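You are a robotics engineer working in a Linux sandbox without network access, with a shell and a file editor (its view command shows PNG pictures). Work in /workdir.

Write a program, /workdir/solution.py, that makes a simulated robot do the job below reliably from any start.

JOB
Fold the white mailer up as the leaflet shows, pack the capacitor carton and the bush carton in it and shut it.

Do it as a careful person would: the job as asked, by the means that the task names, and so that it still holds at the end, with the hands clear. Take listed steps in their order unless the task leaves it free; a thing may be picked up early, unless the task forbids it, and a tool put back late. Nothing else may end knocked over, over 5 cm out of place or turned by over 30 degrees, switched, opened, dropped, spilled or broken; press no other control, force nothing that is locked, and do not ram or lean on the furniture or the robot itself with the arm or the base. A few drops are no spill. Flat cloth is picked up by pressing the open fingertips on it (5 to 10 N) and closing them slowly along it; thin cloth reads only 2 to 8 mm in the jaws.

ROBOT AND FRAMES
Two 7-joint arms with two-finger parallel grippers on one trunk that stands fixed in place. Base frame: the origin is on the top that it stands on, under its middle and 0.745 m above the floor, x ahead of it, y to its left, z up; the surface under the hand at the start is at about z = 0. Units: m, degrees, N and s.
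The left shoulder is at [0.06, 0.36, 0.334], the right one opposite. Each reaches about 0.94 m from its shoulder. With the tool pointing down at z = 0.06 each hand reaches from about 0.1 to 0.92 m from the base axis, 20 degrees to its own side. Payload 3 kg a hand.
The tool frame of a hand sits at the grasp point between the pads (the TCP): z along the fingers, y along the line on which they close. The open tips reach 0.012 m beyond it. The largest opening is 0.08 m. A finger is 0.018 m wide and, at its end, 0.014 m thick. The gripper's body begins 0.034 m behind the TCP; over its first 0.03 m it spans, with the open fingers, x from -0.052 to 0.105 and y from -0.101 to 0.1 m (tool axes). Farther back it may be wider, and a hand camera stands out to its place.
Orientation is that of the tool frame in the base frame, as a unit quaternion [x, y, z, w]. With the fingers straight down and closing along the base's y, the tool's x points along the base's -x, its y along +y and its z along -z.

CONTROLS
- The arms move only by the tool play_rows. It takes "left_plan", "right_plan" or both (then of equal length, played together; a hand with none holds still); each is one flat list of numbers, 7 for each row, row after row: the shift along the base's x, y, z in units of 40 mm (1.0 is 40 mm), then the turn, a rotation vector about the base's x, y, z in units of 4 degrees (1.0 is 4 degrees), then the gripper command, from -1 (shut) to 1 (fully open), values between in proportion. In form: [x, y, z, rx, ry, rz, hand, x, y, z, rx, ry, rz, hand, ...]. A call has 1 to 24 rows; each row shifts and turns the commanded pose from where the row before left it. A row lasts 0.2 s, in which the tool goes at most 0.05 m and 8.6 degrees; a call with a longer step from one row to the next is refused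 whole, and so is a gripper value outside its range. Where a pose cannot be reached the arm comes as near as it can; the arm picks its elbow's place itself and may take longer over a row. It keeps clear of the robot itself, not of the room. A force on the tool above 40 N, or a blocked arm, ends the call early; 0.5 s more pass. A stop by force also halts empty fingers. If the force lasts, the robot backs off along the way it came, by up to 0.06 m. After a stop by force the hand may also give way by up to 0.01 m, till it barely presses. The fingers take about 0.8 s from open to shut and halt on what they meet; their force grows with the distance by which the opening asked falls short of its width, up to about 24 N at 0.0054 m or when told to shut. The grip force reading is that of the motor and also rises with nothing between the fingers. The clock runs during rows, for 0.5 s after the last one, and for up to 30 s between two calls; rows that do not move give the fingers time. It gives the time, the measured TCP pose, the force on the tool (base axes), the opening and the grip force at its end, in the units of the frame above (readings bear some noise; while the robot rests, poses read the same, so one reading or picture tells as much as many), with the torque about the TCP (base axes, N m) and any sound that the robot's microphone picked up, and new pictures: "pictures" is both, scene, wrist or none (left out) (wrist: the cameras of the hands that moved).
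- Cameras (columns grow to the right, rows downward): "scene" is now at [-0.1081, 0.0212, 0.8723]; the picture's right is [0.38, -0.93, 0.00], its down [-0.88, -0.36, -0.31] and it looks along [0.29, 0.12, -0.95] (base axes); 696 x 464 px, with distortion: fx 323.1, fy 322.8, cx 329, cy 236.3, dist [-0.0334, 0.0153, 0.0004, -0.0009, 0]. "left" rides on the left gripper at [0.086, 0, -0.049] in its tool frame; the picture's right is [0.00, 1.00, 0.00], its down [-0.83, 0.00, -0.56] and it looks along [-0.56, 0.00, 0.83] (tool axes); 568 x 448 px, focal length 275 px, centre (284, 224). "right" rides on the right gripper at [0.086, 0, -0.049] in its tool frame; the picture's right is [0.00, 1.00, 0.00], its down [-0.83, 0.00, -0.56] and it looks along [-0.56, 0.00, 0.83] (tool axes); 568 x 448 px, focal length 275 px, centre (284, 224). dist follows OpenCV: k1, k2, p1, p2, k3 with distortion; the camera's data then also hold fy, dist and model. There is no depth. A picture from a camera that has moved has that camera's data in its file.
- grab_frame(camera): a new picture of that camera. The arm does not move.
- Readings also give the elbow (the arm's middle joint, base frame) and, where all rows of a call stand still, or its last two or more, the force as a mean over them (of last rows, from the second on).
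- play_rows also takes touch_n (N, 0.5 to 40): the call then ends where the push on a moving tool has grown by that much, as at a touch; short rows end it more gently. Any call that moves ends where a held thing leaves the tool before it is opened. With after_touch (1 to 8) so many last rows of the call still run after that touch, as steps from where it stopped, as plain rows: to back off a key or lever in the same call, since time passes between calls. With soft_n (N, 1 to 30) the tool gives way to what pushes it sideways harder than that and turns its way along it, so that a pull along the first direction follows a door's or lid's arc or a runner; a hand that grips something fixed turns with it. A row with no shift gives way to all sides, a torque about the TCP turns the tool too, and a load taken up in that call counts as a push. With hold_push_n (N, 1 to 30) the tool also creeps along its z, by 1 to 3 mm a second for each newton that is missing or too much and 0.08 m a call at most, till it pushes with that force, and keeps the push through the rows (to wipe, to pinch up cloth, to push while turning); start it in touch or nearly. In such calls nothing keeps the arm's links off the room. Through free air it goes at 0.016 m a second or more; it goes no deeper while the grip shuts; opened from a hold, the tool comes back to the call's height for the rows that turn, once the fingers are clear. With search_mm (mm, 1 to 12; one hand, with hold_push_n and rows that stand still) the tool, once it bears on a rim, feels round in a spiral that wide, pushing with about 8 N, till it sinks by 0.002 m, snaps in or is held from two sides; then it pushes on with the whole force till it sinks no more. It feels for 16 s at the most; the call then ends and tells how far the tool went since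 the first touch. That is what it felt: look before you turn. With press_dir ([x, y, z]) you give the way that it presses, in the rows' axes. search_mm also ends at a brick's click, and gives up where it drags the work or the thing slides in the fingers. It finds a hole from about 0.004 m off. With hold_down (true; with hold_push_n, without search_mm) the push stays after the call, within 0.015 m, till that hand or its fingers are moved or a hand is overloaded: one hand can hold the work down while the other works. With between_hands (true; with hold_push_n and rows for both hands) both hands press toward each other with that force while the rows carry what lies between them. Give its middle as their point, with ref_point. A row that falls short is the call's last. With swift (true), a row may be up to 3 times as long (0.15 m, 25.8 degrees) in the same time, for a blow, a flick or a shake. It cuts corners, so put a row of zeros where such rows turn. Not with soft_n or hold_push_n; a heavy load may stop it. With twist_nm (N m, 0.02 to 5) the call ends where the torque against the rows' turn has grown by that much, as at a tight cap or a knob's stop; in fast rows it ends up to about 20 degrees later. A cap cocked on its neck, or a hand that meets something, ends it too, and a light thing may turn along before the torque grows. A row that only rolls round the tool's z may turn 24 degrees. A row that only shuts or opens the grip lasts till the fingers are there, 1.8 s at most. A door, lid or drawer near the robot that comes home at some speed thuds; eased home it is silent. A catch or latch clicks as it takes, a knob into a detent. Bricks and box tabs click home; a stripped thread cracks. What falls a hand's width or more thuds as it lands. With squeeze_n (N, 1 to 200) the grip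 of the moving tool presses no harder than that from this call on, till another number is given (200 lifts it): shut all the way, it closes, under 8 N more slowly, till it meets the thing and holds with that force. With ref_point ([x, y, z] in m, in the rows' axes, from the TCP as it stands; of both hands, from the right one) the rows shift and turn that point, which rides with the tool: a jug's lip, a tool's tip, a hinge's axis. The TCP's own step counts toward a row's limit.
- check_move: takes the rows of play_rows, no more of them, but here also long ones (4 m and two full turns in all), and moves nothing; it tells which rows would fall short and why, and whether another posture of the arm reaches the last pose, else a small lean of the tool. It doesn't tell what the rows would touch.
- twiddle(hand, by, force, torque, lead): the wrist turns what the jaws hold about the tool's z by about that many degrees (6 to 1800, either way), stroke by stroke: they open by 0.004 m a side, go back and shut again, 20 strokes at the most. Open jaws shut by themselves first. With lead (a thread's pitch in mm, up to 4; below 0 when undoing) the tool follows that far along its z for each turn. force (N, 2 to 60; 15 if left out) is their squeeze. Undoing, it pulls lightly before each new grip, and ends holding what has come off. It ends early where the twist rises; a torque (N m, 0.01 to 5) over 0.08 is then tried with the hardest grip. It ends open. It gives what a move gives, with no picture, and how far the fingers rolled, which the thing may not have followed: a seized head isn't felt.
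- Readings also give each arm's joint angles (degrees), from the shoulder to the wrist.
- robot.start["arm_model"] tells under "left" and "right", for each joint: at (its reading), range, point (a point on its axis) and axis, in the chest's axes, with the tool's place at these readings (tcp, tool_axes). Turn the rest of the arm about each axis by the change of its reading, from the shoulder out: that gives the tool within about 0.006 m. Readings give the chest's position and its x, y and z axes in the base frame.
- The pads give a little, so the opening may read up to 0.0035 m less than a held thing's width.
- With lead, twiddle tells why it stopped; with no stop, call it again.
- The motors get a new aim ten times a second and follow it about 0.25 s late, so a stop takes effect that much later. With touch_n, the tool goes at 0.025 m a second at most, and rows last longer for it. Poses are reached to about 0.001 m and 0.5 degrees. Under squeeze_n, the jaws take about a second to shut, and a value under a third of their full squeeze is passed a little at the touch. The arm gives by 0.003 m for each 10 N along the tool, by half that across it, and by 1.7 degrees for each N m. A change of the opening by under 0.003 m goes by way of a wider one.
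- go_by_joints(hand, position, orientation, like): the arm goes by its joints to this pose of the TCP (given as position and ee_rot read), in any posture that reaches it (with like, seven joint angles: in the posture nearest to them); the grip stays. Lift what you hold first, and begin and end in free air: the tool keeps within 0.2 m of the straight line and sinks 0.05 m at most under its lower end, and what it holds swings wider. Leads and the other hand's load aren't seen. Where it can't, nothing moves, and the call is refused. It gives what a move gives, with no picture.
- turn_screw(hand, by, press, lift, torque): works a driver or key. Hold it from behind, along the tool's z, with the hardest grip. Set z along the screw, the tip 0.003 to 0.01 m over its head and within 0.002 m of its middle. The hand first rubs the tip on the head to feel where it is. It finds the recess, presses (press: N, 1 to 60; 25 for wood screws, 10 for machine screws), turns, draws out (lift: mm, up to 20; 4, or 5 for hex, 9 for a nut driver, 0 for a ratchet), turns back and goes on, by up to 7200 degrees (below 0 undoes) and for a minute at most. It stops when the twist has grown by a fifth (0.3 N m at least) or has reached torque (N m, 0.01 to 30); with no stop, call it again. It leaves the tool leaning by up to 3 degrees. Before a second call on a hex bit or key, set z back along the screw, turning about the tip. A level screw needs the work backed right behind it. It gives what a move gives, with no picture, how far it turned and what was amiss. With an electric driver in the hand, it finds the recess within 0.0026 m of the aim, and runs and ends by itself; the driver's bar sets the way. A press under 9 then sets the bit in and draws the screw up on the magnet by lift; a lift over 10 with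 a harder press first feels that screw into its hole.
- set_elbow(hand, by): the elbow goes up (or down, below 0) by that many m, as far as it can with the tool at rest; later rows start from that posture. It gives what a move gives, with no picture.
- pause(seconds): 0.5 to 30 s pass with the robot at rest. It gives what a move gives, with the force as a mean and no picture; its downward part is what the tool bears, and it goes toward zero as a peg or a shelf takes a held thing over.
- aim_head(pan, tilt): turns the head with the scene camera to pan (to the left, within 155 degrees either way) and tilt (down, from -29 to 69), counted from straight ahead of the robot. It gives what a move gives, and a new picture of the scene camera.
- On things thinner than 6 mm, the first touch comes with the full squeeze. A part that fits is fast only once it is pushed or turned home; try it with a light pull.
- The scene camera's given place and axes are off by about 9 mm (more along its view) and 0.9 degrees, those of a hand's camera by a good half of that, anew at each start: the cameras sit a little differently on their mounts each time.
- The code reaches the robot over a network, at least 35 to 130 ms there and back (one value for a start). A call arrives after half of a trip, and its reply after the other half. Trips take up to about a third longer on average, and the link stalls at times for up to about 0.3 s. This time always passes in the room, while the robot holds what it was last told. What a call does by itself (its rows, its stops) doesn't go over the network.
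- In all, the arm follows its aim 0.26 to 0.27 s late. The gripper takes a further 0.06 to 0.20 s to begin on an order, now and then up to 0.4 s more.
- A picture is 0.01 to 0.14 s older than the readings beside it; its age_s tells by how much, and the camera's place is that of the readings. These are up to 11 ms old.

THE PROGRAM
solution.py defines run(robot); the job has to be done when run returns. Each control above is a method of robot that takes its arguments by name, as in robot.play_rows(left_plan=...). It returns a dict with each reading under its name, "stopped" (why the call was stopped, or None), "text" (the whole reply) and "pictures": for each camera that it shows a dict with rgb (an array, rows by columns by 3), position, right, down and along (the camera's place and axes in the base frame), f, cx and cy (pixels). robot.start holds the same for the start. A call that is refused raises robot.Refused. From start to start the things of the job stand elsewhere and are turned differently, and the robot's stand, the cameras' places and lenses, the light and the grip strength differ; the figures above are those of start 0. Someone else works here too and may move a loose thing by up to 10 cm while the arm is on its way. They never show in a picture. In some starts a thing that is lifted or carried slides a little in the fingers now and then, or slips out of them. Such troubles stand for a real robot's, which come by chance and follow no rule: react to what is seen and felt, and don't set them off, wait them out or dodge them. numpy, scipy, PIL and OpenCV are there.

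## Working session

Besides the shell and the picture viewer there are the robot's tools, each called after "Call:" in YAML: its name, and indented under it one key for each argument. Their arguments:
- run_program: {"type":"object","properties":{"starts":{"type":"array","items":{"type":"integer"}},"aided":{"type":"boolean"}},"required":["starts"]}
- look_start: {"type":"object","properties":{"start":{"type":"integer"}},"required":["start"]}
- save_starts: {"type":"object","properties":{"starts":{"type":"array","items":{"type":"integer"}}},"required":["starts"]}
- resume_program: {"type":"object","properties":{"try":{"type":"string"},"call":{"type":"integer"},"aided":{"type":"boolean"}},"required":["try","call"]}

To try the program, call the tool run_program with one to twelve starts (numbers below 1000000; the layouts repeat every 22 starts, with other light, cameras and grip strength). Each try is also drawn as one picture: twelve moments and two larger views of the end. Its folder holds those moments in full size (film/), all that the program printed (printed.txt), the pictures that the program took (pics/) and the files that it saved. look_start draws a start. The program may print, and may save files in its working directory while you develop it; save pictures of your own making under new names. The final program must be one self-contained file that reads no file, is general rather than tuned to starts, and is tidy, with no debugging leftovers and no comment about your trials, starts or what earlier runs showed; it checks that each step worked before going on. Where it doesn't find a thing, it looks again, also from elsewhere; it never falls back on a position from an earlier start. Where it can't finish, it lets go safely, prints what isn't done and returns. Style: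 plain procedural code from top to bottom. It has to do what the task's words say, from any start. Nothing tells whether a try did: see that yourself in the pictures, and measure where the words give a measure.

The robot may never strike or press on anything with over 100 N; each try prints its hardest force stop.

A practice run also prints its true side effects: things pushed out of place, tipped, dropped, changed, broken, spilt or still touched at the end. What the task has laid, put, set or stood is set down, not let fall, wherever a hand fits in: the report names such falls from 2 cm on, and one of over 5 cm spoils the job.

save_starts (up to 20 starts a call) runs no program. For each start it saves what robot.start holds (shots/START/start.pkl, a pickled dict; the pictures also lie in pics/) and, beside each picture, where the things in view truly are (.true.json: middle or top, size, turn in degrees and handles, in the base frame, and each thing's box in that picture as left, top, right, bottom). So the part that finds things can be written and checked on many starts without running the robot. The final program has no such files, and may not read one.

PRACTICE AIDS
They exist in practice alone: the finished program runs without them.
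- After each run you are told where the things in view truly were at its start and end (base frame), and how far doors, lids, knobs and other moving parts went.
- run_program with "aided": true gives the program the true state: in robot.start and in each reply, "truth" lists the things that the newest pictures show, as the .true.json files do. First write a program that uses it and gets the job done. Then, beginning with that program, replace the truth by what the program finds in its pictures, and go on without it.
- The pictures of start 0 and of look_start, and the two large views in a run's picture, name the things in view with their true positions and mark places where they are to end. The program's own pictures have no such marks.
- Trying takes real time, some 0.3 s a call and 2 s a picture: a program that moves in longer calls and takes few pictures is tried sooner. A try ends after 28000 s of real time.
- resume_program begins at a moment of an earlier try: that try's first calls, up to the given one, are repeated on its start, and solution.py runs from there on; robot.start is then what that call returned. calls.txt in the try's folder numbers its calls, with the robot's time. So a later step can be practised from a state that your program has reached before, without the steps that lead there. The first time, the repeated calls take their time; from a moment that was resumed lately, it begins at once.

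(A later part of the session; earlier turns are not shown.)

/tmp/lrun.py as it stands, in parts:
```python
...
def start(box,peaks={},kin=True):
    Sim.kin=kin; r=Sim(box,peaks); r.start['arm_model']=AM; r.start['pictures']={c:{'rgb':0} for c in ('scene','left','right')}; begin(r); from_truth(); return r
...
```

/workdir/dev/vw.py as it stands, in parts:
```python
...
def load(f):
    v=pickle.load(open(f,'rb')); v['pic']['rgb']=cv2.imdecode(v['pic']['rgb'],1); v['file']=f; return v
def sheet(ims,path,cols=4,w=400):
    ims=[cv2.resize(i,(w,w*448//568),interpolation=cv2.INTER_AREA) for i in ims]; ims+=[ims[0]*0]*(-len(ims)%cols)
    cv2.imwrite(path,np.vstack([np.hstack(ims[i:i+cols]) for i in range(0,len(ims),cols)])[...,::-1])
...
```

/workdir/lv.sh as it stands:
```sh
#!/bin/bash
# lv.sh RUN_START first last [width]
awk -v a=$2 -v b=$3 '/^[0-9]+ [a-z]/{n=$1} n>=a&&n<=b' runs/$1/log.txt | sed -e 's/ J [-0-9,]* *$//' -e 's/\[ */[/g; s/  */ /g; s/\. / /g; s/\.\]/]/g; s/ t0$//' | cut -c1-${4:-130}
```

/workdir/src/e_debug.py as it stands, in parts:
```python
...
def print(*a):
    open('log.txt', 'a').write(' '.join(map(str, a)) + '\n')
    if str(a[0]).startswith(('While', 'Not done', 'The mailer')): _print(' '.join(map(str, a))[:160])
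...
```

```bash
cd /workdir && echo == 22; ./lv.sh 127_start22 0 3 | head -40; echo == 19; ./lv.sh 127_start19 0 3 170 | head -50; echo == 45; ./lv.sh 127_start45 0 1 200 | head -20
```

```text
== 22
0 finding the things t 1.1 box [0 0 0]
 v1s m0.85 e[6.6 2.2 0.1] p100
 v4 capa 0.79 h18 [36 232 314] e [1 4 1]
 v7 bush 0.82 h17 [182 217 230] e [12 2 -1]
1 clearing the table t 16.5 box [196.6 -52.8 21.1]
 v8 bush 0.89 h17 [166 209 232] e [-4 -6 1]
 v9 bush 0.88 h17 [169 208 232] e [-1 -7 1]
 gripped -38 0 r 66,255,8 F 0,-0,0 w54 @190,-55,21
 v10 bush 0.84 h17 [183 180 278] e [-4 -7 1]
 v11 capa 0.78 h18 [33 220 314] e [-2 -8 1]
 gripped -55 30 r -54,313,8 F -0,0,0 w40 @190,-55,21
 v12 capa 0.86 h18 [103 193 326] e [-3 -6 0]
 v13 capa 0.89 h18 [105 247 324] e [-7 -3 -1]
While clearing the table: the capacitor carton is not seen where it was
 TROUBLE l 330,208,330 F 1,1,0 w80 @190,-55,21
 TROUBLE r 1,263,67 F -0,-1,-0 w80 @190,-55,21
1 clearing the table t 86.6 box [196.6 -52.8 21.1]
 v14 bush 0.87 h17 [183 180 278] e [-4 -7 1]
 v15 capa 0.81 h18 [111 267 326] e [-4 -7 1]
While clearing the table: the capacitor carton is out of reach
 TROUBLE l 331,208,330 F -0,-0,0 w80 @190,-55,21
 TROUBLE r 98,246,150 F 0,1,-1 w80 @190,-55,21
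1 clearing the table t 104.6 box [196.6 -52.8 21.1]
 v16 bush 0.85 h17 [183 180 278] e [-4 -7 1]
 v17 capa 0.83 h18 [111 267 326] e [-4 -7 1]
While clearing the table: the capacitor carton is out of reach
 TROUBLE l 330,208,330 F -0,0,-1 w80 @190,-55,21
 TROUBLE r 106,265,150 F -1,-0,0 w80 @190,-55,21
1 clearing the table t 122.5 box [196.6 -52.8 21.1]
 v18 bush 0.85 h17 [183 179 276] e [-4 -8 -1]
 v19 capa 0.82 h18 [111 267 326] e [-4 -7 1]
While clearing the table: the capacitor carton is out of reach
 TROUBLE l 331,208,330 F 0,0,-1 w80 @190,-55,21
 TROUBLE r 106,265,150 F -1,-0,0 w80 @190,-55,21
Not done: clearing the table, measuring the left camera, placing the blank, measuring the right camera, raising the front wall, cr
== 19
0 finding the things t 1.1 box [0 0 0]
 v1s m0.70 e[-14.1 7.6 -0.9] p107
 v4 capa 0.59 h18 [28 164 182] e [-10 7 -4]
 v7 bush 0.88 h17 [136 170 114] e [-7 7 1]
1 clearing the table t 16.6 box [168.9 -90.4 41.1]
 v8 bush 0.85 h17 [146 159 112] e [3 -4 -1]
 v9 bush 0.81 h17 [143 161 112] e [0 -2 -1]
 gripped -68 0 r 147,204,8 F -0,0,0 w36 @183,-98,42
 v10 bush 0.87 h17 [185 186 138] e [1 -4 0]
 v11 capa 0.75 h18 [45 153 184] e [7 -4 -2]
 v12 capa 0.72 h18 [40 155 186] e [2 -2 0]
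 gripped 4 0 r 67,265,8 F 0,-0,0 w40 @183,-98,42
 !! ["right hand out of reach, approached as far as the arm can: row 5 (row 5: the arm would meet the robot's body; short by 0.008 m and 7.0 degrees)"]
 !! ["right hand out of reach, approached as far as the arm can: row 1 (row 1: the arm would meet the robot's body; short by 0.008 m and 6.0 degrees)"]
While clearing the table: out of reach
 TROUBLE l 427,93,330 F -0,0,-0 w80 @183,-98,42
 TROUBLE r 105,237,31 F 1,0,-0 w40 @183,-98,42
 !! ["right hand out of reach, approached as far as the arm can: row 2 (row 2: the arm would meet the robot's body; short by 0.006 m and 0.0 degrees)"]
While drawing back the right hand: out of reach
1 clearing the table t 73.2 box [168.9 -90.4 41.1]
 v13 bush 0.86 h17 [185 186 136] e [1 -4 -2]
 v14 capa 0.76 h18 [89 154 180] e [5 -3 1]
 gripped 0 0 r 100,237,7 F -0,-0,0 w40 @183,-98,42
 !! ["right hand out of reach, approached as far as the arm can: row 2 (row 2: the arm would meet the robot's body; short by 0.003 m and 2.0 degrees)"]
 !! ["right hand out of reach, approached as far as the arm can: row 1 (row 1: the arm would meet the robot's body; short by 0.008 m and 6.0 degrees)"]
While clearing the table: out of reach
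 TROUBLE l 427,93,330 F 0,0,1 w80 @183,-98,42
 TROUBLE r 105,238,31 F -1,-0,0 w40 @183,-98,42
 !! ["right hand out of reach, approached as far as the arm can: row 1 (row 1: the arm would meet the robot's body; short by 0.005 m and 0.0 degrees)"]
While drawing back the right hand: out of reach
 !! ["right hand out of reach, approached as far as the arm can: row 1 (row 1: the arm would meet the robot's body; short by 0.008 m and 0.0 degrees)"]
While drawing back the right hand: out of reach
1 clearing the table t 93.7 box [168.9 -90.4 41.1]
 v15 bush 0.86 h17 [186 185 138] e [2 -5 0]
 v16 capa 0.76 h18 [92 156 176] e [6 -3 0]
 gripped -4 0 r 105,235,8 F 0,-0,-0 w40 @183,-98,42
 !! ["right hand out of reach, approached as far as the arm can: row 3 (row 3: the arm would meet the robot's body; short by 0.009 m and 6.0 degrees)"]
 !! ["right hand out of reach, approached as far as the arm can: row 1 (row 1: the arm would meet the robot's body; short by 0.009 m and 7.0 degrees)"]
While clearing the table: out of reach
 TROUBLE l 427,93,330 F 1,-0,-1 w80 @183,-98,42
 TROUBLE r 111,237,31 F 0,1,-1 w40 @183,-98,42
 !! ["right hand out of reach, approached as far as the arm can: row 2 (row 2: the arm would meet the robot's body; short by 0.003 m and 0.0 degrees)"]
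While drawing back the right hand: out of reach
 !! ["right hand out of reach, approached as far as the arm can: row 3 (row 3: the arm would meet the robot's body; short by 0.013 m and 0.0 degrees)"]
While drawing back the right hand: out of reach
1 clearing the table t 114.0 box [168.9 -90.4 41.1]
 v17 bush 0.88 h17 [185 186 138] e [1 -4 0]
 v18 capa 0.76 h18 [94 159 170] e [4 -3 -1]
 gripped -10 0 r 106,237,8 F -0,-0,0 w40 @183,-98,42
 !! ["right hand out of reach, approached as far as the arm can: row 2 (row 2: the arm would meet the robot's body; short by 0.003 m and 2.0 degrees)"]
== 45
0 finding the things t 1.1 box [0 0 0]
 !! ['the left wrist leant on something, up to 35 N', 'stopped (left hand): the arm was blocked (hand on something outside); the commanded pose is now the measured one']
While finding the things: stopped (left hand): the arm was blocked (hand on something outside); the commanded pose is now the measured one
 TROUBLE l 555,-14,246 F 0,-0,0 w80 @283,-330,33
 TROUBLE r 285,-599,330 F 0,0,-0 w80 @283,-330,33
0 finding the things t 7.4 box [0 0 0]
 !! ['the left wrist leant on something, up to 81 N', 'stopped (left hand): the arm was blocked (hand on something outside); the commanded pose is now the measured one']
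While finding the things: stopped (left hand): the arm was blocked (hand on something outside); the commanded pose is now the measured one
 TROUBLE l 534,-21,254 F -1,0,-0 w80 @283,-330,33
 TROUBLE r 285,-600,331 F 0,1,-1 w80 @283,-330,33
0 finding the things t 10.6 box [0 0 0]
 !! ['the left wrist leant on something, up to 21 N']
 !! ['the left wrist leant on something, up to 49 N', 'stopped (left hand): the arm was blocked (hand on something outside); the commanded pose is now the measured one']
While finding the things: stopped (left hand): the arm was blocked (hand on something outside); the commanded pose is now the measured one
 TROUBLE l 533,-21,254 F -1,-0,0 w80 @283,-330,33
 TROUBLE r 285,-600,329 F 0,-1,-0 w80 @283,-330,33
0 finding the things t 13.3 box [0 0 0]
 !! ['the left wrist leant on something, up to 11 N']
 !! ['the left wrist leant on something, up to 9 N']
 !! ['the left wrist leant on something, up to 38 N', 'stopped (left hand): the arm was blocked (hand on something outside); the commanded pose is now the measured one']
```

```bash
cd /workdir && ls runs/127_start45 runs/127_start45/film | head -40; python3 - <<'E'
import pickle,numpy as np
for s in range(62):
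    d=pickle.load(open(f'shots/{s}/start.pkl','rb'))
    print(s,s%22,np.round(np.array(d['left_position'])*1000),np.round(d['left_ee_rot'],2),np.round(np.array(d['right_position'])*1000), np.round(d['left_joint angles']))
E
```

```text
runs/127_start45:
calls.txt
film
film.png
log.txt
pics
printed.txt
s00.pkl
solution.py
texts.txt

runs/127_start45/film:
00_0s.png
01_0s.png
02_5s.png
03_5s.png
04_5s.png
05_11s.png
06_11s.png
07_16s.png
08_16s.png
09_16s.png
10_16s.png
11_16s.png
0 0 [438. 349. 344.] [0. 1. 0. 0.] [485. -14. 303.] [  2. -31.  -0. 147.  -0.  64.   2.]
1 1 [484. -32. 237.] [0. 1. 0. 0.] [  68. -780.  283.] [ 69.  13. -28. 119.   8.  50.  38.]
2 2 [535. -26. 301.] [0. 1. 0. 0.] [  69. -780.  240.] [ 35.  13.   5. 107.  -1.  61.  40.]
3 3 [637. 264. 294.] [0. 1. 0. 0.] [ 601. -264.  329.] [  5.   8.   5. 114.  -1.  58.  10.]
4 4 [448. 336. 319.] [0. 1. 0. 0.] [ 512. -116.  305.] [  3. -27.   1. 148.   0.  59.   3.]
5 5 [381. 410. 240.] [0. 1. 0. 0.] [481.  65. 271.] [-14. -33.   5. 165.   4.  48. -12.]
6 6 [570. 191. 278.] [-0.  1.  0.  0.] [ 490. -227.  271.] [ 14.   2.   4. 125.  -0.  54.  18.]
7 7 [528. -30. 302.] [0. 1. 0. 0.] [  69. -780.  311.] [ 37.  12.   3. 108.  -1.  60.  40.]
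8 8 [644. -58. 288.] [0. 1. 0. 0.] [ 371. -470.  296.] [34. 33.  2. 78. -1. 69. 36.]
9 9 [575. -44. 240.] [0. 1. 0. 0.] [  69. -780.  300.] [ 34.  24.   4. 100.  -2.  56.  39.]
10 10 [ 524. -104.  263.] [0. 1. 0. 0.] [ 421. -450.  342.] [40. 22.  5. 98. -2. 59. 46.]
11 11 [537. -92. 303.] [0. 1. 0. 0.] [  68. -780.  344.] [41. 20.  3. 95. -1. 64. 44.]
12 12 [555. -72. 323.] [0. 1. 0. 0.] [  69. -780.  264.] [37. 20.  4. 94. -2. 67. 42.]
13 13 [484. -27. 275.] [0. 1. 0. 0.] [  69. -780.  254.] [ 38.   8.   5. 117.  -1.  55.  43.]
14 14 [536. -62. 299.] [0. 1. 0. 0.] [  69. -780.  237.] [  8.  21.  38. 101. -14.  63.  51.]
15 15 [574. -50. 258.] [0. 1. 0. 0.] [ 383. -413.  331.] [39. 23. -1. 98.  0. 59. 38.]
16 16 [350. 336. 291.] [0. 1. 0. 0.] [543.  20. 272.] [  2. -47.   3. 166.   2.  61.   3.]
17 17 [552. -88. 304.] [0. 1. 0. 0.] [  69. -780.  343.] [39. 22.  4. 93. -2. 65. 43.]
18 18 [485.  -5. 261.] [ 0.  1. -0.  0.] [  69. -780.  261.] [ 35.   7.   6. 121.  -1.  52.  41.]
19 19 [525. 264. 245.] [0. 1. 0. 0.] [ 521. -165.  316.] [  6.  -6.   6. 139.   1.  47.  11.]
20 20 [ 620. -117.  257.] [0. 1. 0. 0.] [  69. -780.  232.] [36. 38.  6. 74. -4. 68. 42.]
21 21 [477. 334. 305.] [0. 1. 0. 0.] [ 662. -159.  326.] [  2. -21.   2. 145.   1.  56.   3.]
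22 0 [373. 310. 278.] [0. 1. 0. 0.] [581. -66. 342.] [  6. -39.   3. 163.   2.  56.   7.]
23 1 [553. -89. 322.] [0. 1. 0. 0.] [  69. -780.  289.] [38. 21.  5. 91. -2. 68. 44.]
24 2 [556. -65. 271.] [0. 1. 0. 0.] [  69. -780.  240.] [42. 21. -1. 99.  0. 60. 40.]
25 3 [636. 217. 256.] [0. 1. 0. 0.] [ 603. -203.  273.] [  8.  12.   6. 114.  -2.  54.  15.]
26 4 [450. 333. 331.] [0. 1. 0. 0.] [559. -74. 308.] [  3. -28.   1. 146.   0.  61.   4.]
27 5 [363. 398. 343.] [0. 1. 0. 0.] [573.  64. 307.] [ -6. -46.  -1. 157.  -1.  69.  -7.]
28 6 [589. 217. 303.] [0. 1. 0. 0.] [ 552. -277.  315.] [ 11.   2.   4. 121.  -0.  58.  15.]
29 7 [536.  -3. 244.] [0. 1. 0. 0.] [  69. -780.  254.] [ 46.  14.  -9. 114.   3.  52.  35.]
30 8 [604. -56. 306.] [0. 1. 0. 0.] [  69. -780.  277.] [34. 26.  5. 87. -2. 68. 39.]
31 9 [554. -84. 308.] [0. 1. 0. 0.] [  69. -780.  306.] [38. 22.  5. 93. -2. 66. 43.]
32 10 [543. -28. 249.] [0. 1. 0. 0.] [  69. -780.  256.] [ 34.  17.   5. 109.  -2.  54.  40.]
33 11 [589. -39. 267.] [0. 1. 0. 0.] [  68. -780.  329.] [37. 23. -0. 97.  0. 60. 37.]
34 12 [482. -56. 265.] [0. 1. 0. 0.] [  69. -780.  311.] [ 40.  12.   4. 114.  -1.  55.  45.]
35 13 [521. -14. 271.] [0. 1. 0. 0.] [  69. -780.  252.] [ 36.  11.   3. 113.  -1.  56.  40.]
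36 14 [ 550. -103.  303.] [0. 1. 0. 0.] [ 380. -410.  284.] [40. 24.  4. 90. -2. 66. 44.]
37 15 [523. -50. 234.] [0. 1. 0. 0.] [ 337. -499.  336.] [ 38.  18.   4. 110.  -2.  53.  42.]
38 16 [385. 407. 313.] [0. 1. 0. 0.] [514.  58. 241.] [ -8. -39.   0. 158.   0.  62.  -8.]
39 17 [478. -82. 237.] [0. 1. 0. 0.] [  69. -780.  343.] [ 44.  16.   3. 112.  -1.  52.  47.]
40 18 [ 540. -106.  342.] [0. 1. 0. 0.] [  69. -780.  240.] [42. 21.  2. 88. -1. 71. 45.]
41 19 [594. 293. 333.] [0. 1. 0. 0.] [ 492. -214.  314.] [  4.  -2.   3. 120.   0.  61.   7.]
42 20 [526. -72. 342.] [0. 1. 0. 0.] [ 366. -387.  279.] [38. 15.  6. 97. -2. 68. 44.]
43 21 [475. 260. 337.] [0. 1. 0. 0.] [ 599. -191.  323.] [  7. -21.   6. 140.   2.  61.  12.]
44 0 [465. 357. 344.] [0. 1. 0. 0.] [559. -52. 322.] [  1. -26.  -1. 143.  -0.  62.   1.]
45 1 [560.  -1. 253.] [0. 1. 0. 0.] [  69. -780.  252.] [ 32.  16.   4. 109.  -1.  55.  37.]
46 2 [ 581. -106.  317.] [0. 1. 0. 0.] [  69. -780.  240.] [40. 28.  2. 81. -1. 70. 42.]
47 3 [598. 218. 296.] [0. 1. 0. 0.] [ 480. -223.  248.] [  8.   4.   6. 120.  -0.  57.  15.]
48 4 [444. 341. 328.] [0. 1. 0. 0.] [555. -72. 280.] [  2. -29.   0. 148.   0.  61.   3.]
49 5 [400. 432. 343.] [0. 1. 0. 0.] [519.  27. 242.] [-10. -37.  -2. 152.  -1.  65. -11.]
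50 6 [564. 214. 302.] [0. 1. 0. 0.] [ 504. -203.  331.] [ 11.  -2.   5. 126.   0.  56.  16.]
51 7 [484. -36. 305.] [0. 1. 0. 0.] [  69. -780.  342.] [ 38.   7.   5. 114.  -1.  59.  44.]
52 8 [595. -51. 266.] [0. 1. 0. 0.] [ 455. -494.  312.] [34. 25.  4. 93. -2. 61. 39.]
53 9 [558. -45. 266.] [0. 1. 0. 0.] [  69. -780.  325.] [ 42.  20.  -3. 102.   1.  58.  38.]
54 10 [658. -71. 239.] [0. 1. 0. 0.] [ 326. -466.  311.] [39. 40. -4. 74.  3. 66. 34.]
55 11 [595. -83. 312.] [0. 1. 0. 0.] [  68. -780.  284.] [33. 27.  8. 83. -4. 69. 42.]
56 12 [577. -53. 343.] [0. 1. 0. 0.] [  69. -780.  342.] [35. 20.  5. 90. -2. 70. 40.]
57 13 [479. -76. 236.] [0. 1. 0. 0.] [  69. -780.  305.] [ 44.  16.   3. 113.  -1.  52.  47.]
58 14 [509. -92. 324.] [0. 1. 0. 0.] [ 475. -512.  280.] [ 10.  20.  40.  98. -14.  67.  54.]
59 15 [555. -71. 286.] [0. 1. 0. 0.] [  68. -780.  271.] [39. 21.  3. 97. -1. 62. 42.]
60 16 [337. 391. 344.] [-0.  1.  0.  0.] [557.  59. 286.] [  3. -53.  -8. 160.  -7.  72.   0.]
61 17 [550. -35. 264.] [0. 1. 0. 0.] [ 330. -503.  301.] [ 56.  18. -19. 105.   7.  57.  34.]
```

View /workdir/runs/127_start45/film.png

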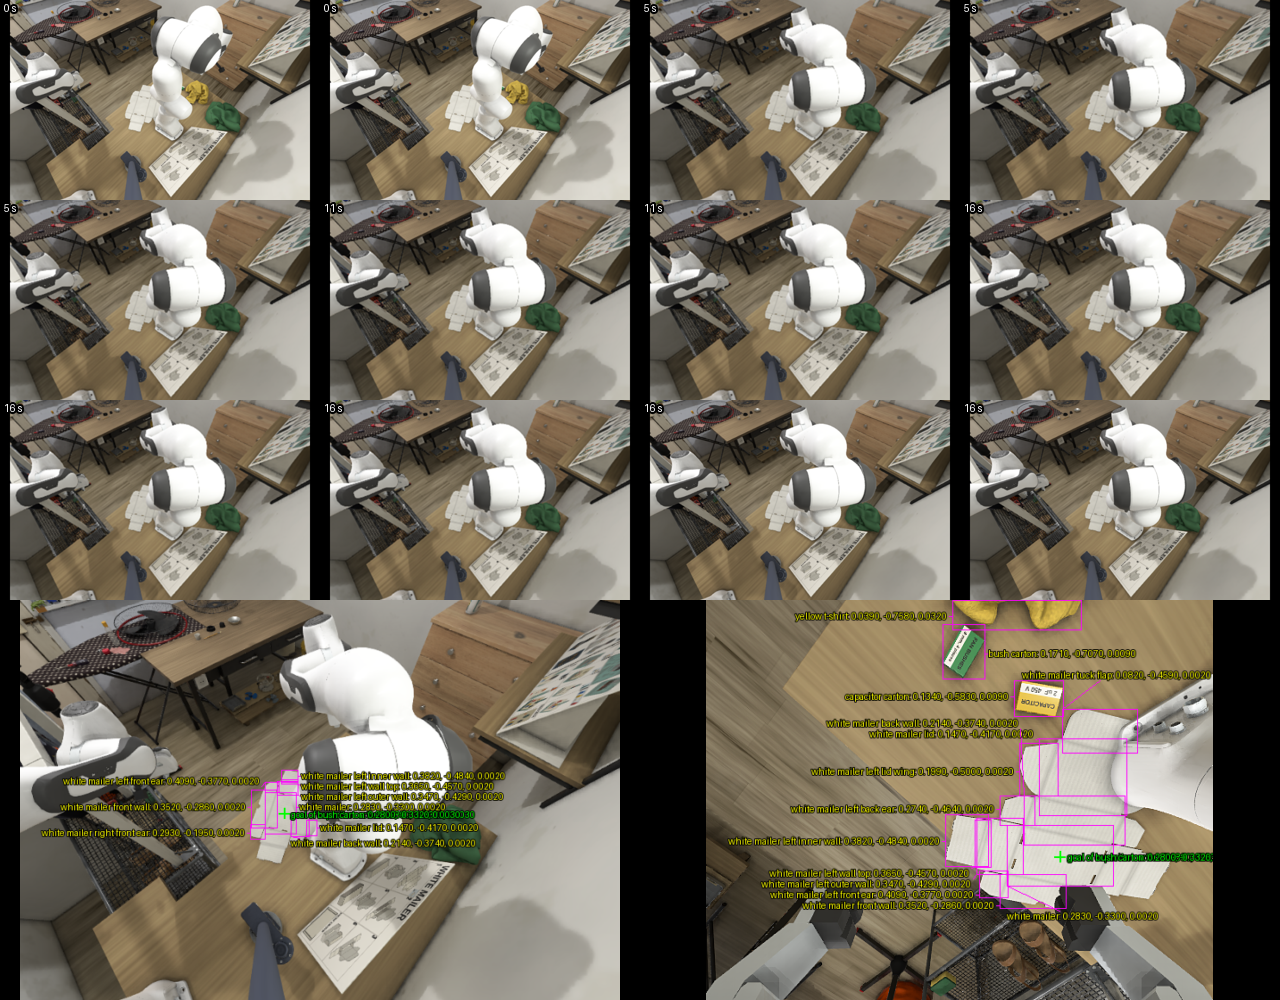

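```bash
cd /workdir && cat tx.py | head -30; ./tx.py 127_start45 0 8 l; cut -c1-250 runs/127_start45/calls.txt | head -12
```

```text
#!/usr/bin/env python3
import sys,glob,re
d=glob.glob('/workdir/runs/'+sys.argv[1]+'*')[0]; t0,t1=float(sys.argv[2]),float(sys.argv[3]); hands=sys.argv[4] if len(sys.argv)>4 else 'lr'
for b in open(d+'/texts.txt').read().split('\n====\n'):
    m=re.search(r'time_s: ([\d.]+)',b)
    if not m or not t0<=float(m.group(1))<=t1: continue
    g=lambda k:(re.search(k+r': (.*)',b) or [0,'[]'])[1]
    I=lambda k,s=1:','.join(f'{v*s:.0f}' for v in eval(g(k)))
    o=m.group(1)
    for h in ('left','right'):
        if h[0] in hands: o+=f" | {h[0]} {I(h+'_position',1000)} F{I(h+'_ft_force')} J{I(h+'_joint angles')} E{I(h+'_elbow',1000)}"
    print(o,' '.join(l[:70] for l in b.split('\n') if any(w in l for w in ('short','leant','heard','stopped'))))
2.3 | l 560,-1,253 F0,0,-0 J32,16,4,109,-1,55,37 E200,266,611 
3.9 | l 560,-1,253 F0,0,0 J32,16,4,109,-1,55,37 E200,266,611 
5.3 | l 560,-1,253 F-0,-1,0 J32,16,4,109,-1,55,37 E200,266,611 
7.4 | l 555,-14,258 F0,-0,0 J32,16,5,108,-2,56,30 E198,263,614 the left wrist leant on something, up to 35 N stopped (left hand): the arm was blocked (hand on something outside); 
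1 1.1 s pause
2 2.3 s go_by_joints
3 3.9 s go_by_joints
4 5.3 s go_by_joints
5 7.4 s go_by_joints
6 8.2 s go_by_joints
7 9.1 s go_by_joints
8 10.6 s go_by_joints
9 11.5 s go_by_joints
10 12.3 s go_by_joints
11 13.3 s go_by_joints
12 14.2 s go_by_joints
```

```bash
cd /workdir && echo == 25; ./lv.sh 127_start25 14 15 170 | head -32; echo == 6; ./lv.sh 127_start6 14 15 170 | head -30; ls runs/127_start25/film
```

```text
== 25
14 packing the capacitor carton t 701.8 box [198.4 31.7 16.1]
 v48l m0.61 e[-0.6 -0.8 0.7] p1
 held l 57,43,46 F 0,0,-1 w3 @241,-55,-50 t1
 v49r m0.62 e[0 1 -0.7] p2
 v50 capa 0.00 h18 None e None
 v51 capa 0.86 h18 [113 194 104] e [0 2 0]
 v52 capa 0.90 h18 [112 193 104] e [-1 1 0]
 !! ["stopped in row 4 (right hand): the force on the tool changed by as much as was asked; the commanded pose now lies on the row's line, as far along as the tool got"]
While packing the capacitor carton: stopped in row 4 (right hand): the force on the tool changed by as much as was asked; the commanded pose now lies on the row's line, a
 TROUBLE l -110,348,330 F 0,-0,0 w80 @241,-53,-48
 TROUBLE r -269,67,17 F -0,0,1 w64 @241,-53,-48
14 packing the capacitor carton t 766.2 box [241 -52 -48.7]
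 v53r m0.63 e[0.3 1 -0.6] p1
 v54 capa 0.00 h18 None e None
 v54 capa 0.00 h40 None e None
 v54 capa 0.00 h62 None e None
 v55 capa 0.87 h18 [113 193 104] e [0 1 0]
 !! ["stopped in row 4 (right hand): the force on the tool changed by as much as was asked; the commanded pose now lies on the row's line, as far along as the tool got"]
While packing the capacitor carton: stopped in row 4 (right hand): the force on the tool changed by as much as was asked; the commanded pose now lies on the row's line, a
 TROUBLE l -109,348,330 F -1,0,0 w80 @241,-53,-48
 TROUBLE r -269,65,17 F 1,-1,2 w64 @241,-53,-48
14 packing the capacitor carton t 786.2 box [241.3 -52 -48.6]
 v56r m0.63 e[0.2 1 -0.6] p1
 v57 capa 0.00 h18 None e None
 v57 capa 0.00 h40 None e None
 v57 capa 0.00 h62 None e None
 v58 capa 0.86 h18 [113 194 104] e [0 2 0]
 !! ["stopped in row 4 (right hand): the force on the tool changed by as much as was asked; the commanded pose now lies on the row's line, as far along as the tool got"]
While packing the capacitor carton: stopped in row 4 (right hand): the force on the tool changed by as much as was asked; the commanded pose now lies on the row's line, a
 TROUBLE l -109,348,330 F 0,0,0 w80 @241,-53,-48
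 TROUBLE r -269,67,17 F 0,-0,1 w64 @241,-53,-48
14 packing the capacitor carton t 805.5 box [241.2 -52 -48.6]
== 6
14 packing the capacitor carton t 735.4 box [198.5 29.9 15.9]
 v51l m0.68 e[0.2 -0.1 -0.4] p1
 held l 57,42,46 F 0,-0,-0 w3 @241,-55,-50 t1
 v52r m0.50 e[-0.3 -0.6 -1 ] p2
 v53 capa 0.30 h18 [335 -10 288] e [145 -200 -37]
 v54 capa 0.83 h18 [190 190 324] e [0 0 -1]
 v55 capa 0.87 h18 [190 189 324] e [0 -1 -1]
 gripped -36 0 r -217,121,7 F -0,0,-0 w39 @241,-53,-48
 in r 6,-27,18 F 1,0,0 w39 @241,-53,-48
 v56 capa 0.74 h18 [216 -68 312] e [-8 8 1]
15 packing the bush carton t 829.6 box [240.7 -53.6 -49 ]
 v57r m0.53 e[-0 -0.6 -0.6] p1
 v58 bush 0.00 h17 None e None
 v59 bush 0.95 h17 [109 193 146] e [0 0 0]
 v60 bush 0.93 h17 [110 192 146] e [1 -1 0]
 !! ["stopped in row 4 (right hand): the force on the tool changed by as much as was asked; the commanded pose now lies on the row's line, as far along as the tool got"]
While packing the bush carton: stopped in row 4 (right hand): the force on the tool changed by as much as was asked; the commanded pose now lies on the row's line, as far
 TROUBLE l -110,349,330 F -0,-1,0 w80 @241,-53,-48
 TROUBLE r -273,64,17 F 1,0,2 w59 @241,-53,-48
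15 packing the bush carton t 850.9 box [241 -53.6 -48.6]
 v61r m0.51 e[1.4 -0.4 -0.7] p1
 v62 bush 0.30 h17 [188 -133 140] e [138 -301 -6]
 v62 bush 0.01 h36 [180 -132 182] e [130 -300 36]
 v62 bush 0.01 h55 [201 -150 182] e [151 -318 36]
 v63 bush 0.95 h17 [51 168 146] e [1 0 0]
 v64 bush 0.98 h17 [52 168 146] e [2 0 0]
 gripped -34 0 r -291,3,8 F -0,0,0 w36 lid=1 @240,-53,-48
 in r 6,27,18 F -0,-0,-0 w36 @240,-53,-48
 v65 bush 0.87 h17 [259 -34 130] e [-5 5 -1]
00_0s.png
01_23s.png
02_50s.png
03_83s.png
04_120s.png
05_169s.png
06_239s.png
07_350s.png
08_489s.png
09_638s.png
10_710s.png
11_825s.png
```

```bash
cd /workdir && ./tx.py 127_start25 752 767 r; ./tx.py 127_start6 842 851 r;  ./tx.py 127_start27 0 2000 r | grep -c . ; ./lv.sh 127_start27 14 15 | head -20; ./lv.sh 127_start25 1 1; grep -n "carton" runs/127_start25/printed.txt | cut -c1-200 | tail -5
```

```text
755.2 | r 113,194,79 F-0,-0,-0 J85,26,-1,126,1,29,-20 E80,-149,582 
756.4 | r 112,194,39 F-0,-0,0 J86,31,-2,124,2,25,-21 E77,-126,561 
757.8 | r 113,194,29 F0,0,1 J86,33,-2,124,2,24,-21 E76,-120,556 stopped in row 4 (right hand): the force on the tool changed by as muc
759.4 | r 113,194,29 F-0,0,0 J86,33,-2,124,2,24,-21 E76,-120,556 
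760.8 | r 113,194,88 F0,1,-0 J86,25,-1,126,1,30,-20 E78,-152,586 
762.0 | r 150,137,154 F-0,0,0 J81,9,-1,136,1,34,-28 E83,-228,633 
763.4 | r 188,79,223 F0,0,1 J77,-6,-3,143,-1,43,-37 E77,-312,657 
764.8 | r 261,-35,228 F-0,-1,-0 J58,-20,1,157,0,43,-60 E46,-383,657 
766.2 | r 335,-150,233 F-0,0,0 J38,-27,-1,162,-0,45,-88 E5,-404,656 
842.6 | r 109,193,29 F1,-1,2 J81,33,4,124,-5,24,-58 E95,-125,555 stopped in row 4 (right hand): the force on the tool changed by as muc
844.2 | r 108,193,29 F0,1,1 J81,33,4,124,-5,24,-58 E95,-125,555 
845.7 | r 109,194,88 F1,0,-1 J79,24,5,126,-4,30,-58 E89,-159,589 
846.9 | r 147,136,155 F1,-0,-1 J74,9,6,137,-2,34,-61 E85,-230,633 
848.1 | r 184,78,222 F0,-1,-0 J71,-6,4,144,0,42,-65 E70,-313,656 
849.6 | r 260,-36,228 F-0,0,0 J56,-20,3,157,1,43,-74 E40,-383,658 
850.9 | r 335,-150,232 F-1,1,0 J38,-27,-0,162,0,45,-88 E5,-403,653 
577
14 packing the capacitor carton t 692.8 box [198.7 31.9 15.7]
 v47l m0.63 e[-1.6 -0.3 -0.4] p3
 held l 57,42,46 F -1,0,3 w3 @241,-54,-50 t2
 v48r m0.76 e[0.5 1.3 0.1] p2
 v49 capa 0.00 h18 None e None
 v50 capa 0.84 h18 [111 197 322] e [2 0 -1]
 v51 capa 0.90 h18 [110 198 322] e [1 1 -1]
 gripped -38 0 r -274,65,8 F -0,-0,0 w40 @242,-53,-49
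 in r 6,-27,18 F -1,0,0 w40 @242,-53,-49
 v52 capa 0.78 h18 [220 -64 312] e [-5 9 1]
15 packing the bush carton t 784.5 box [242.5 -51.7 -48.9]
 v53r m0.76 e[0.6 1.3 0.1] p1
 v54 bush 0.00 h17 None e None
 v55 bush 0.92 h17 [185 189 92] e [2 1 -1]
 v56 bush 0.88 h17 [185 187 92] e [2 -1 -1]
 gripped -88 0 r -219,115,8 F -0,-0,0 w36 @242,-53,-49
 in r 6,27,18 F 0,0,-2 w36 @242,-53,-49
 v57 bush 0.87 h17 [263 -31 130] e [-5 8 -1]
1 clearing the table t 16.4 box [185.9 -45.3 72.8]
 v8 bush 0.97 h17 [187 127 136] e [4 1 0]
 v9 bush 0.91 h17 [188 127 136] e [5 1 0]
 gripped -44 0 r 165,50,8 F 0,0,-0 w36 @186,-76,72
 v10 bush 0.94 h17 [190 190 136] e [4 2 -1]
 v11 capa 0.85 h18 [98 129 60] e [2 2 2]
 v12 capa 0.89 h18 [97 123 58] e [1 -4 0]
 gripped -120 0 r 141,135,8 F -0,-0,-0 w40 @186,-76,72
 v13 capa 0.91 h18 [115 195 104] e [2 3 0]
1:While packing the capacitor carton: stopped in row 4 (right hand): the force on the tool changed by as much as was asked; the commanded pose now lies on the row
2:While packing the capacitor carton: stopped in row 4 (right hand): the force on the tool changed by as much as was asked; the commanded pose now lies on the row
3:While packing the capacitor carton: stopped in row 4 (right hand): the force on the tool changed by as much as was asked; the commanded pose now lies on the row
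4:While packing the capacitor carton: stopped in row 4 (right hand): the force on the tool changed by as much as was asked; the commanded pose now lies on the row
5:Not done: packing the capacitor carton, packing the bush carton, folding the right wing, folding the left wing, folding the tuck flap, drawing the mailer near, 
```

```bash
cd /workdir && python3 - <<'E'
import pickle,numpy as np,cv2,glob
ims=[]
for r in ('127_start22','127_start25','127_start19','127_start4'):
    d=pickle.load(open(f'runs/{r}/v001.pkl','rb'))
    im=cv2.imdecode(d['pic']['rgb'],1)[...,::-1]
    ims.append(im)
cv2.imwrite('/tmp/sheet.png',np.vstack([np.hstack(ims[:2]),np.hstack(ims[2:])]))
E
grep -A1 CHECK runs/127_start22/texts.txt | grep -v "^--\|====" | sed -n '20,26p' | cut -c1-420
```

```text
CHECK [  90.  258.   32. -226.  -15.   16.   64.] right hand would fall short: row 1, 2, 3, 4 (row 1: the arm would meet the other arm; short by 0.145 m and 123.0 degrees; no clear posture reaches the last pose from here)
CHECK [ 90. 272.  32. -46. -21.  22.  64.] right hand would fall short: row 1, 2, 3, 4 (row 1: the arm would meet the other arm; short by 0.163 m and 23.0 degrees; no clear posture reaches the last pose from here)
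CHECK [ 90. 168.  32. -46.  21. -22.  64.] right hand would fall short: row 2 (row 2: the arm would meet the robot's body; short by 0.024 m and 0.0 degrees; another posture of the arm reaches the last pose)
CHECK [  90.  220.   32. -235.   -0.    0.   64.] right hand would fall short: row 1, 2, 3, 4 (row 1: the arm would meet the other arm; short by 0.111 m and 103.0 degrees; no clear posture reaches the last pose from here)
CHECK [  90.  220.   32. -217.   -0.    0.   64.] right hand would fall short: row 1, 2, 3, 4 (row 1: the arm would meet the robot's body; short by 0.097 m and 87.0 degrees; no clear posture reaches the last pose from here; it does with the tool turned by [30.0, 4.0, 0.0] degrees about the base axes)
CHECK [  90.  183.   32. -136.  -16.  -15.   80.] right hand would fall short: row 1, 2, 3, 4 (row 1: the arm would meet the robot's body; short by 0.019 m and 8.0 degrees; no clear posture reaches the last pose from here; it does with the tool turned by [-10.0, -10.0, -6.0] degrees about the base axes)
CHECK [ 90. 257.  32.  44.  16.  15.  80.] right hand would fall short: row 1, 2, 3, 4 (row 1: the arm would meet the robot's body; short by 0.097 m and 53.0 degrees; no clear posture reaches the last pose from here)
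```

View /tmp/sheet.png

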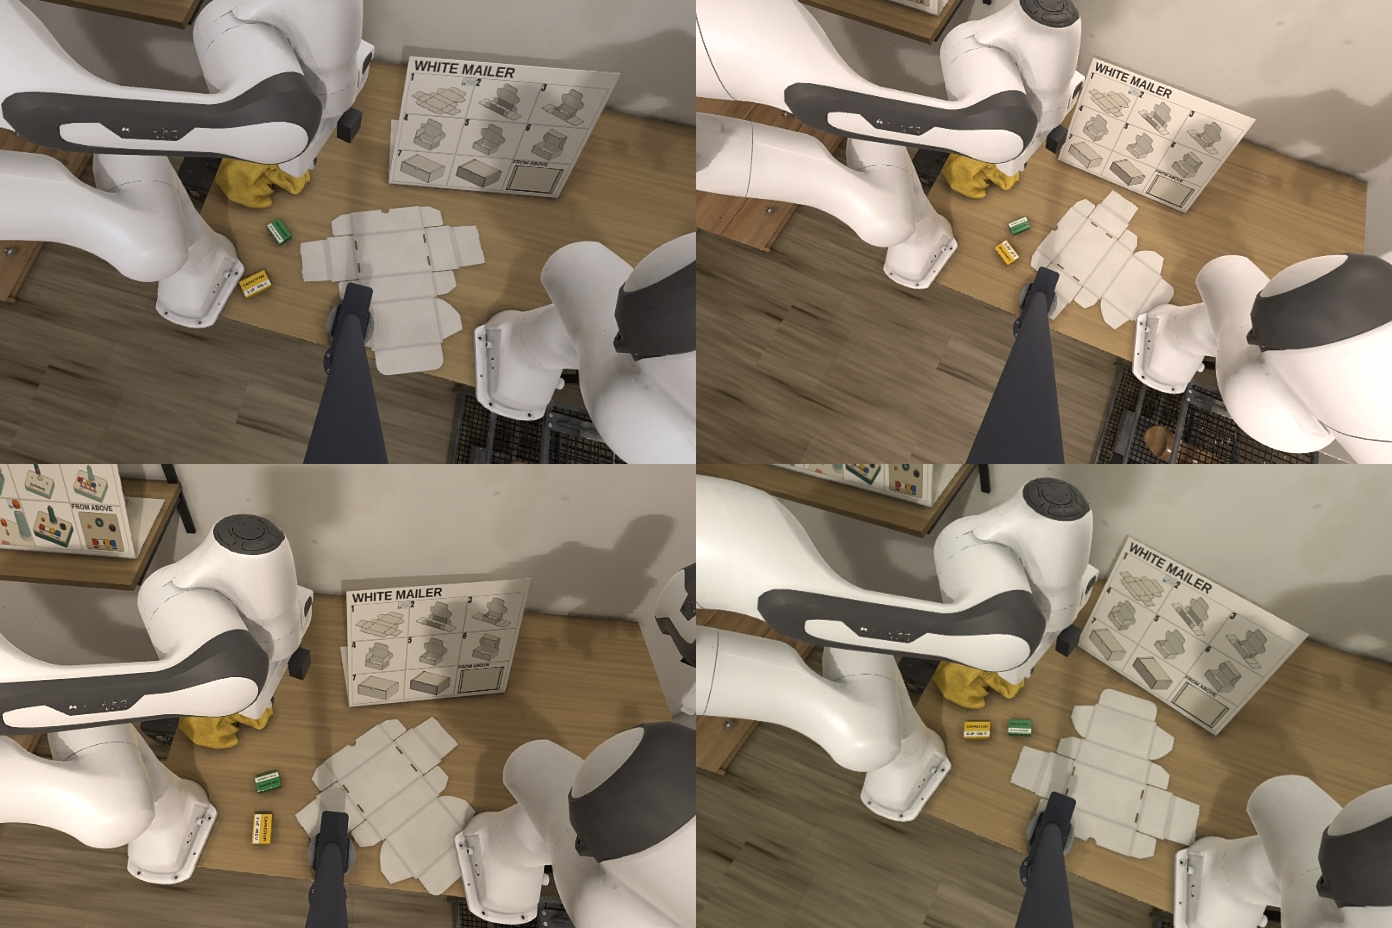

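```bash
cd /workdir && cat > /tmp/o1.py <<'E'
import pickle,numpy as np,cv2,sys
def ortho(p):
    xs=np.arange(700,-150,-3.5); ys=np.arange(450,-900,-3.5)
    X,Y=np.meshgrid(xs,ys,indexing='ij'); P=np.dstack([X,Y,0*X])/1000-np.array(p['position'])
    z=P@p['along']; u=P@p['right']/z; v=P@p['down']/z
    if p.get('dist') is not None:
        r=np.minimum(u*u+v*v,2); k=1+r*(p['dist'][0]+r*p['dist'][1]); u*=k; v*=k
    im=cv2.remap(p['rgb'],np.float32(u*p['f']+p['cx']),np.float32(v*p['f']+p['cy']),1); im[z<.05]=0
    return im
ims=[]
for L in map(int,sys.argv[1:]):
    st=[]
    for s in range(L,62,22):
        d=pickle.load(open(f'shots/{s}/start.pkl','rb'))
        for c in ('scene','right','left'): st.append(ortho(d['pictures'][c]))
    st=np.array(st).astype(float)
    sc=abs((st[...,2]+1)/(st[...,0]+1)-.52)+(st[...,0]<70)
    im=np.ascontiguousarray(np.take_along_axis(st,sc.argmin(0)[None,...,None],0)[0].astype(np.uint8))
    for x in range(0,700,100):
        for y in range(-800,450,100): cv2.circle(im,(int((450-y)/3.5),int((700-x)/3.5)),1 if x and y else 2,(255,0,0) if (x,y)!=(400,-500) else (0,0,255),-1 if (x,y)!=(400,-500) else 4)
    cv2.putText(im,str(L),(5,20),0,.6,(255,255,0),2)
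    ims.append(im[...,::-1])
while len(ims)%3: ims.append(0*ims[0])
cv2.imwrite('/tmp/sheet.png',np.vstack([np.hstack(ims[i:i+3]) for i in range(0,len(ims),3)]))
E
python3 /tmp/o1.py 0 3 4 5 6 16 19 21 7
```

```text
(no output)
```

View /tmp/sheet.png

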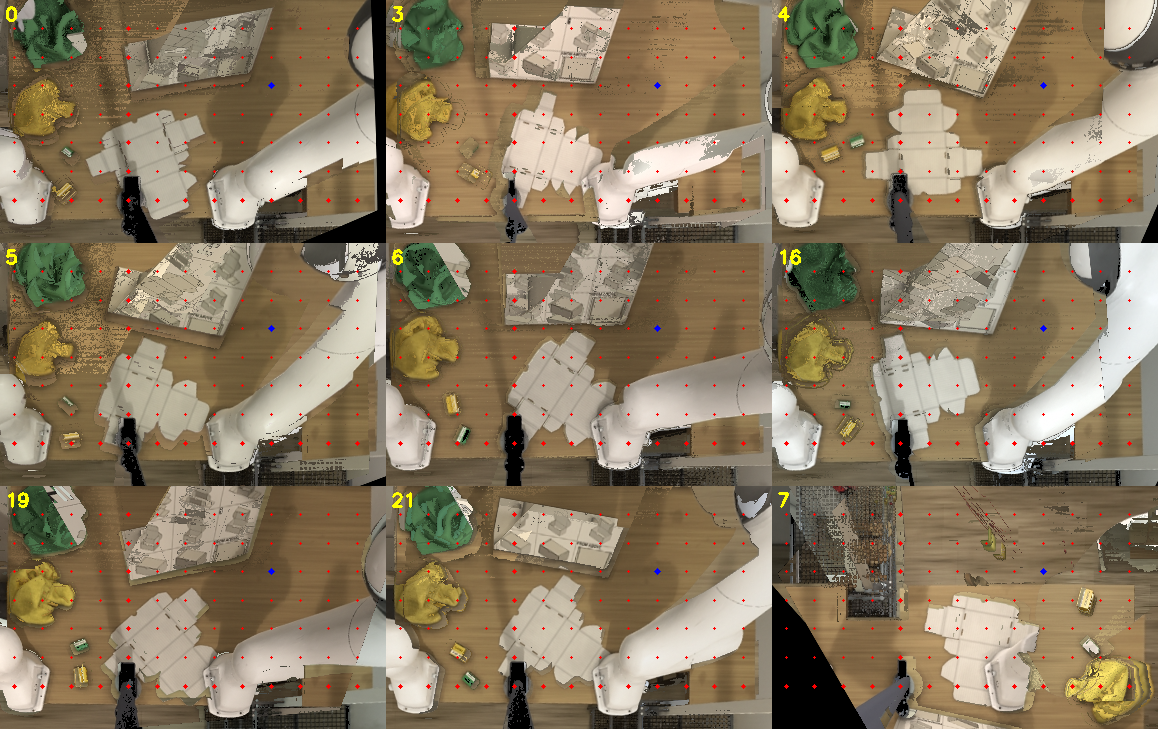

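```bash
cd /workdir && echo == 7; ./lv.sh 127_start7 14 15 210 | head -36; grep -v "^While" runs/127_start7/printed.txt | cut -c1-200 | head
```

```text
== 7
14 packing the capacitor carton t 657.4 box [198.3 31.6 15.8]
 v42l m0.67 e[-0.6 0.3 0.5] p1
 held l 57,41,46 F 0,1,-0 w3 t+=88 @239,-56,-50 t1
 v43r m0.58 e[0 -0.1 -0.6] p1
 v44 capa 0.31 h18 [362 -87 100] e [77 567 -65]
 v45 capa 0.85 h18 [284 -655 166] e [-1 -1 1]
 v46 capa 0.96 h18 [284 -655 166] e [-1 -1 1]
 gripped -194 0 r 485,-355,8 F -0,-0,0 w40 @240,-56,-49
 in r 6,-27,18 F -1,-0,-1 w40 @240,-56,-49
 v47 capa 0.81 h18 [217 -72 310] e [-6 6 0]
15 packing the bush carton t 751.5 box [240 -56.1 -49.6]
 v48r m0.63 e[0.1 -0.5 -0.6] p1
 v49 bush 0.00 h17 None e None
 hop refused right [219 -555 177 -152 0 0 80] [-49 -23 -0 167 -0 36 -77] it found no way there; nothing moved
 !! ['the right upper arm leant on something, up to 20 N', 'stopped in row 4 (right hand): the arm was blocked (upper arm on something outside); the commanded pose is now the measured one']
While packing the bush carton: stopped in row 4 (right hand): the arm was blocked (upper arm on something outside); the commanded pose is now the measured one
 TROUBLE l -134,107,330 F 0,-0,1 w80 lid=1 @242,-56,-50
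 TROUBLE r 344,-255,193 F -1,-0,1 w80 @242,-56,-50
15 packing the bush carton t 773.4 box [240.1 -56.5 -49.6]
 v50r m0.61 e[-0.3 -0.1 -0.1] p2
 v51 bush 0.00 h17 None e None
 v51 bush 0.00 h36 None e None
 v51 bush 0.00 h55 None e None
 hop refused right [219 -555 177 -152 0 0 80] [-49 -23 -0 167 -0 36 -77] it found no way there; nothing moved
 !! ['the right upper arm leant on something, up to 18 N', 'stopped in row 4 (right hand): the arm was blocked (upper arm on something outside); the commanded pose is now the measured one']
While packing the bush carton: stopped in row 4 (right hand): the arm was blocked (upper arm on something outside); the commanded pose is now the measured one
 TROUBLE l -135,104,330 F 0,1,1 w80 @244,-55,-51
 TROUBLE r 349,-257,191 F 0,0,1 w80 @244,-55,-51
 !! ['the right upper arm leant on something, up to 7 N']
 !! ['the right upper arm leant on something, up to 7 N']
15 packing the bush carton t 792.2 box [241.7 -55.1 -50.1]
 v52r m0.60 e[-0.8 0.5 -0.3] p4
 v53 bush 0.00 h17 None e None
 v53 bush 0.00 h36 None e None
 v53 bush 0.00 h55 None e None
 hop refused right [219 -555 177 -152 0 0 80] [-49 -23 -0 167 -0 36 -77] it found no way there; nothing moved
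Not done: packing the bush carton, folding the right wing, folding the left wing, folding the tuck flap, drawing the mailer near, creasing the lid, shutting the
```

```bash
cd /workdir && ./tx.py 127_start7 757 764 r; ./lv.sh 127_start7 14 15 210 | tail -n +37 | head -22; python3 - <<'E'
import cv2,numpy as np,glob
im=cv2.imread('runs/127_start7/film.png'); a=im[600:,:640]
b=cv2.resize(cv2.imread(sorted(glob.glob('runs/127_start7/film/*'))[1]),(600,400))
cv2.imwrite('/tmp/sheet.png',np.hstack([a,b]))
E
```

```text
757.7 | r 394,-310,242 F1,-0,-0 J9,-30,-0,163,-0,47,-51 E-29,-376,648 
760.4 | r 306,-433,216 F-1,-1,0 J-59,-66,54,174,52,70,-98 E-18,-94,505 
761.8 | r 269,-484,205 F-0,0,1 J-86,-97,70,174,70,98,-118 E116,-38,326 the right upper arm leant on something, up to 20 N stopped in row 4 (right hand): the arm was blocked (upper arm on somet
763.2 | r 269,-484,205 F1,0,0 J-86,-97,70,174,70,98,-118 E114,-37,326 
 !! ['the right upper arm leant on something, up to 31 N']
 v54 bush 0.80 h17 [132 -669 44] e [0 1 0]
 gripped -136 0 r 409,-473,9 F -0,-0,0 w36 lid=12 @308,-47,-28
 !! ['stopped in row 2 (right hand): the held thing left the tool; the commanded pose is now the measured one']
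While packing the bush carton: stopped in row 2 (right hand): the held thing left the tool; the commanded pose is now the measured one
 TROUBLE l -139,98,330 F 1,0,-0 w80 @308,-47,-28
 TROUBLE r 409,-472,72 F -0,1,0 w0 @308,-47,-28
 hop refused right [183 -539 176 -116 1 -2 40] [-75 -70 29 179 28 68 -135] it found no way there; nothing moved
 !! ['right hand out of reach, approached as far as the arm can: row 1 (row 1: joint 2, 4 at its end (1 is at the shoulder); short by 0.026 m and 3.0 degrees)']
While drawing back the right hand: out of reach
 hop refused right [246 -380 212 -91 5 -10 80] [-64 -84 48 171 45 101 -150] it found no way there; nothing moved
 !! ['right hand out of reach, approached as far as the arm can: row 1 (row 1: joint 2, 4 at its end (1 is at the shoulder); short by 0.019 m and 3.0 degrees)']
While drawing back the right hand: out of reach
15 packing the bush carton t 830.3 box [245.2 -54.5 -51.3]
 hop refused right [250 -373 213 -90 5 -10 80] [-62 -85 48 171 45 101 -149] it found no way there; nothing moved
 !! ['right hand out of reach, approached as far as the arm can: row 1 (row 1: joint 2, 4 at its end (1 is at the shoulder); short by 0.018 m and 3.0 degrees)']
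While packing the bush carton: out of reach
 TROUBLE l -139,98,330 F -0,-0,1 w80 @308,-47,-28
 TROUBLE r 279,-240,213 F 1,-1,-1 w80 @308,-47,-28
Not done: packing the bush carton, folding the right wing, folding the left wing, folding the tuck flap, drawing the mailer near, creasing the lid, shutting the lid
```

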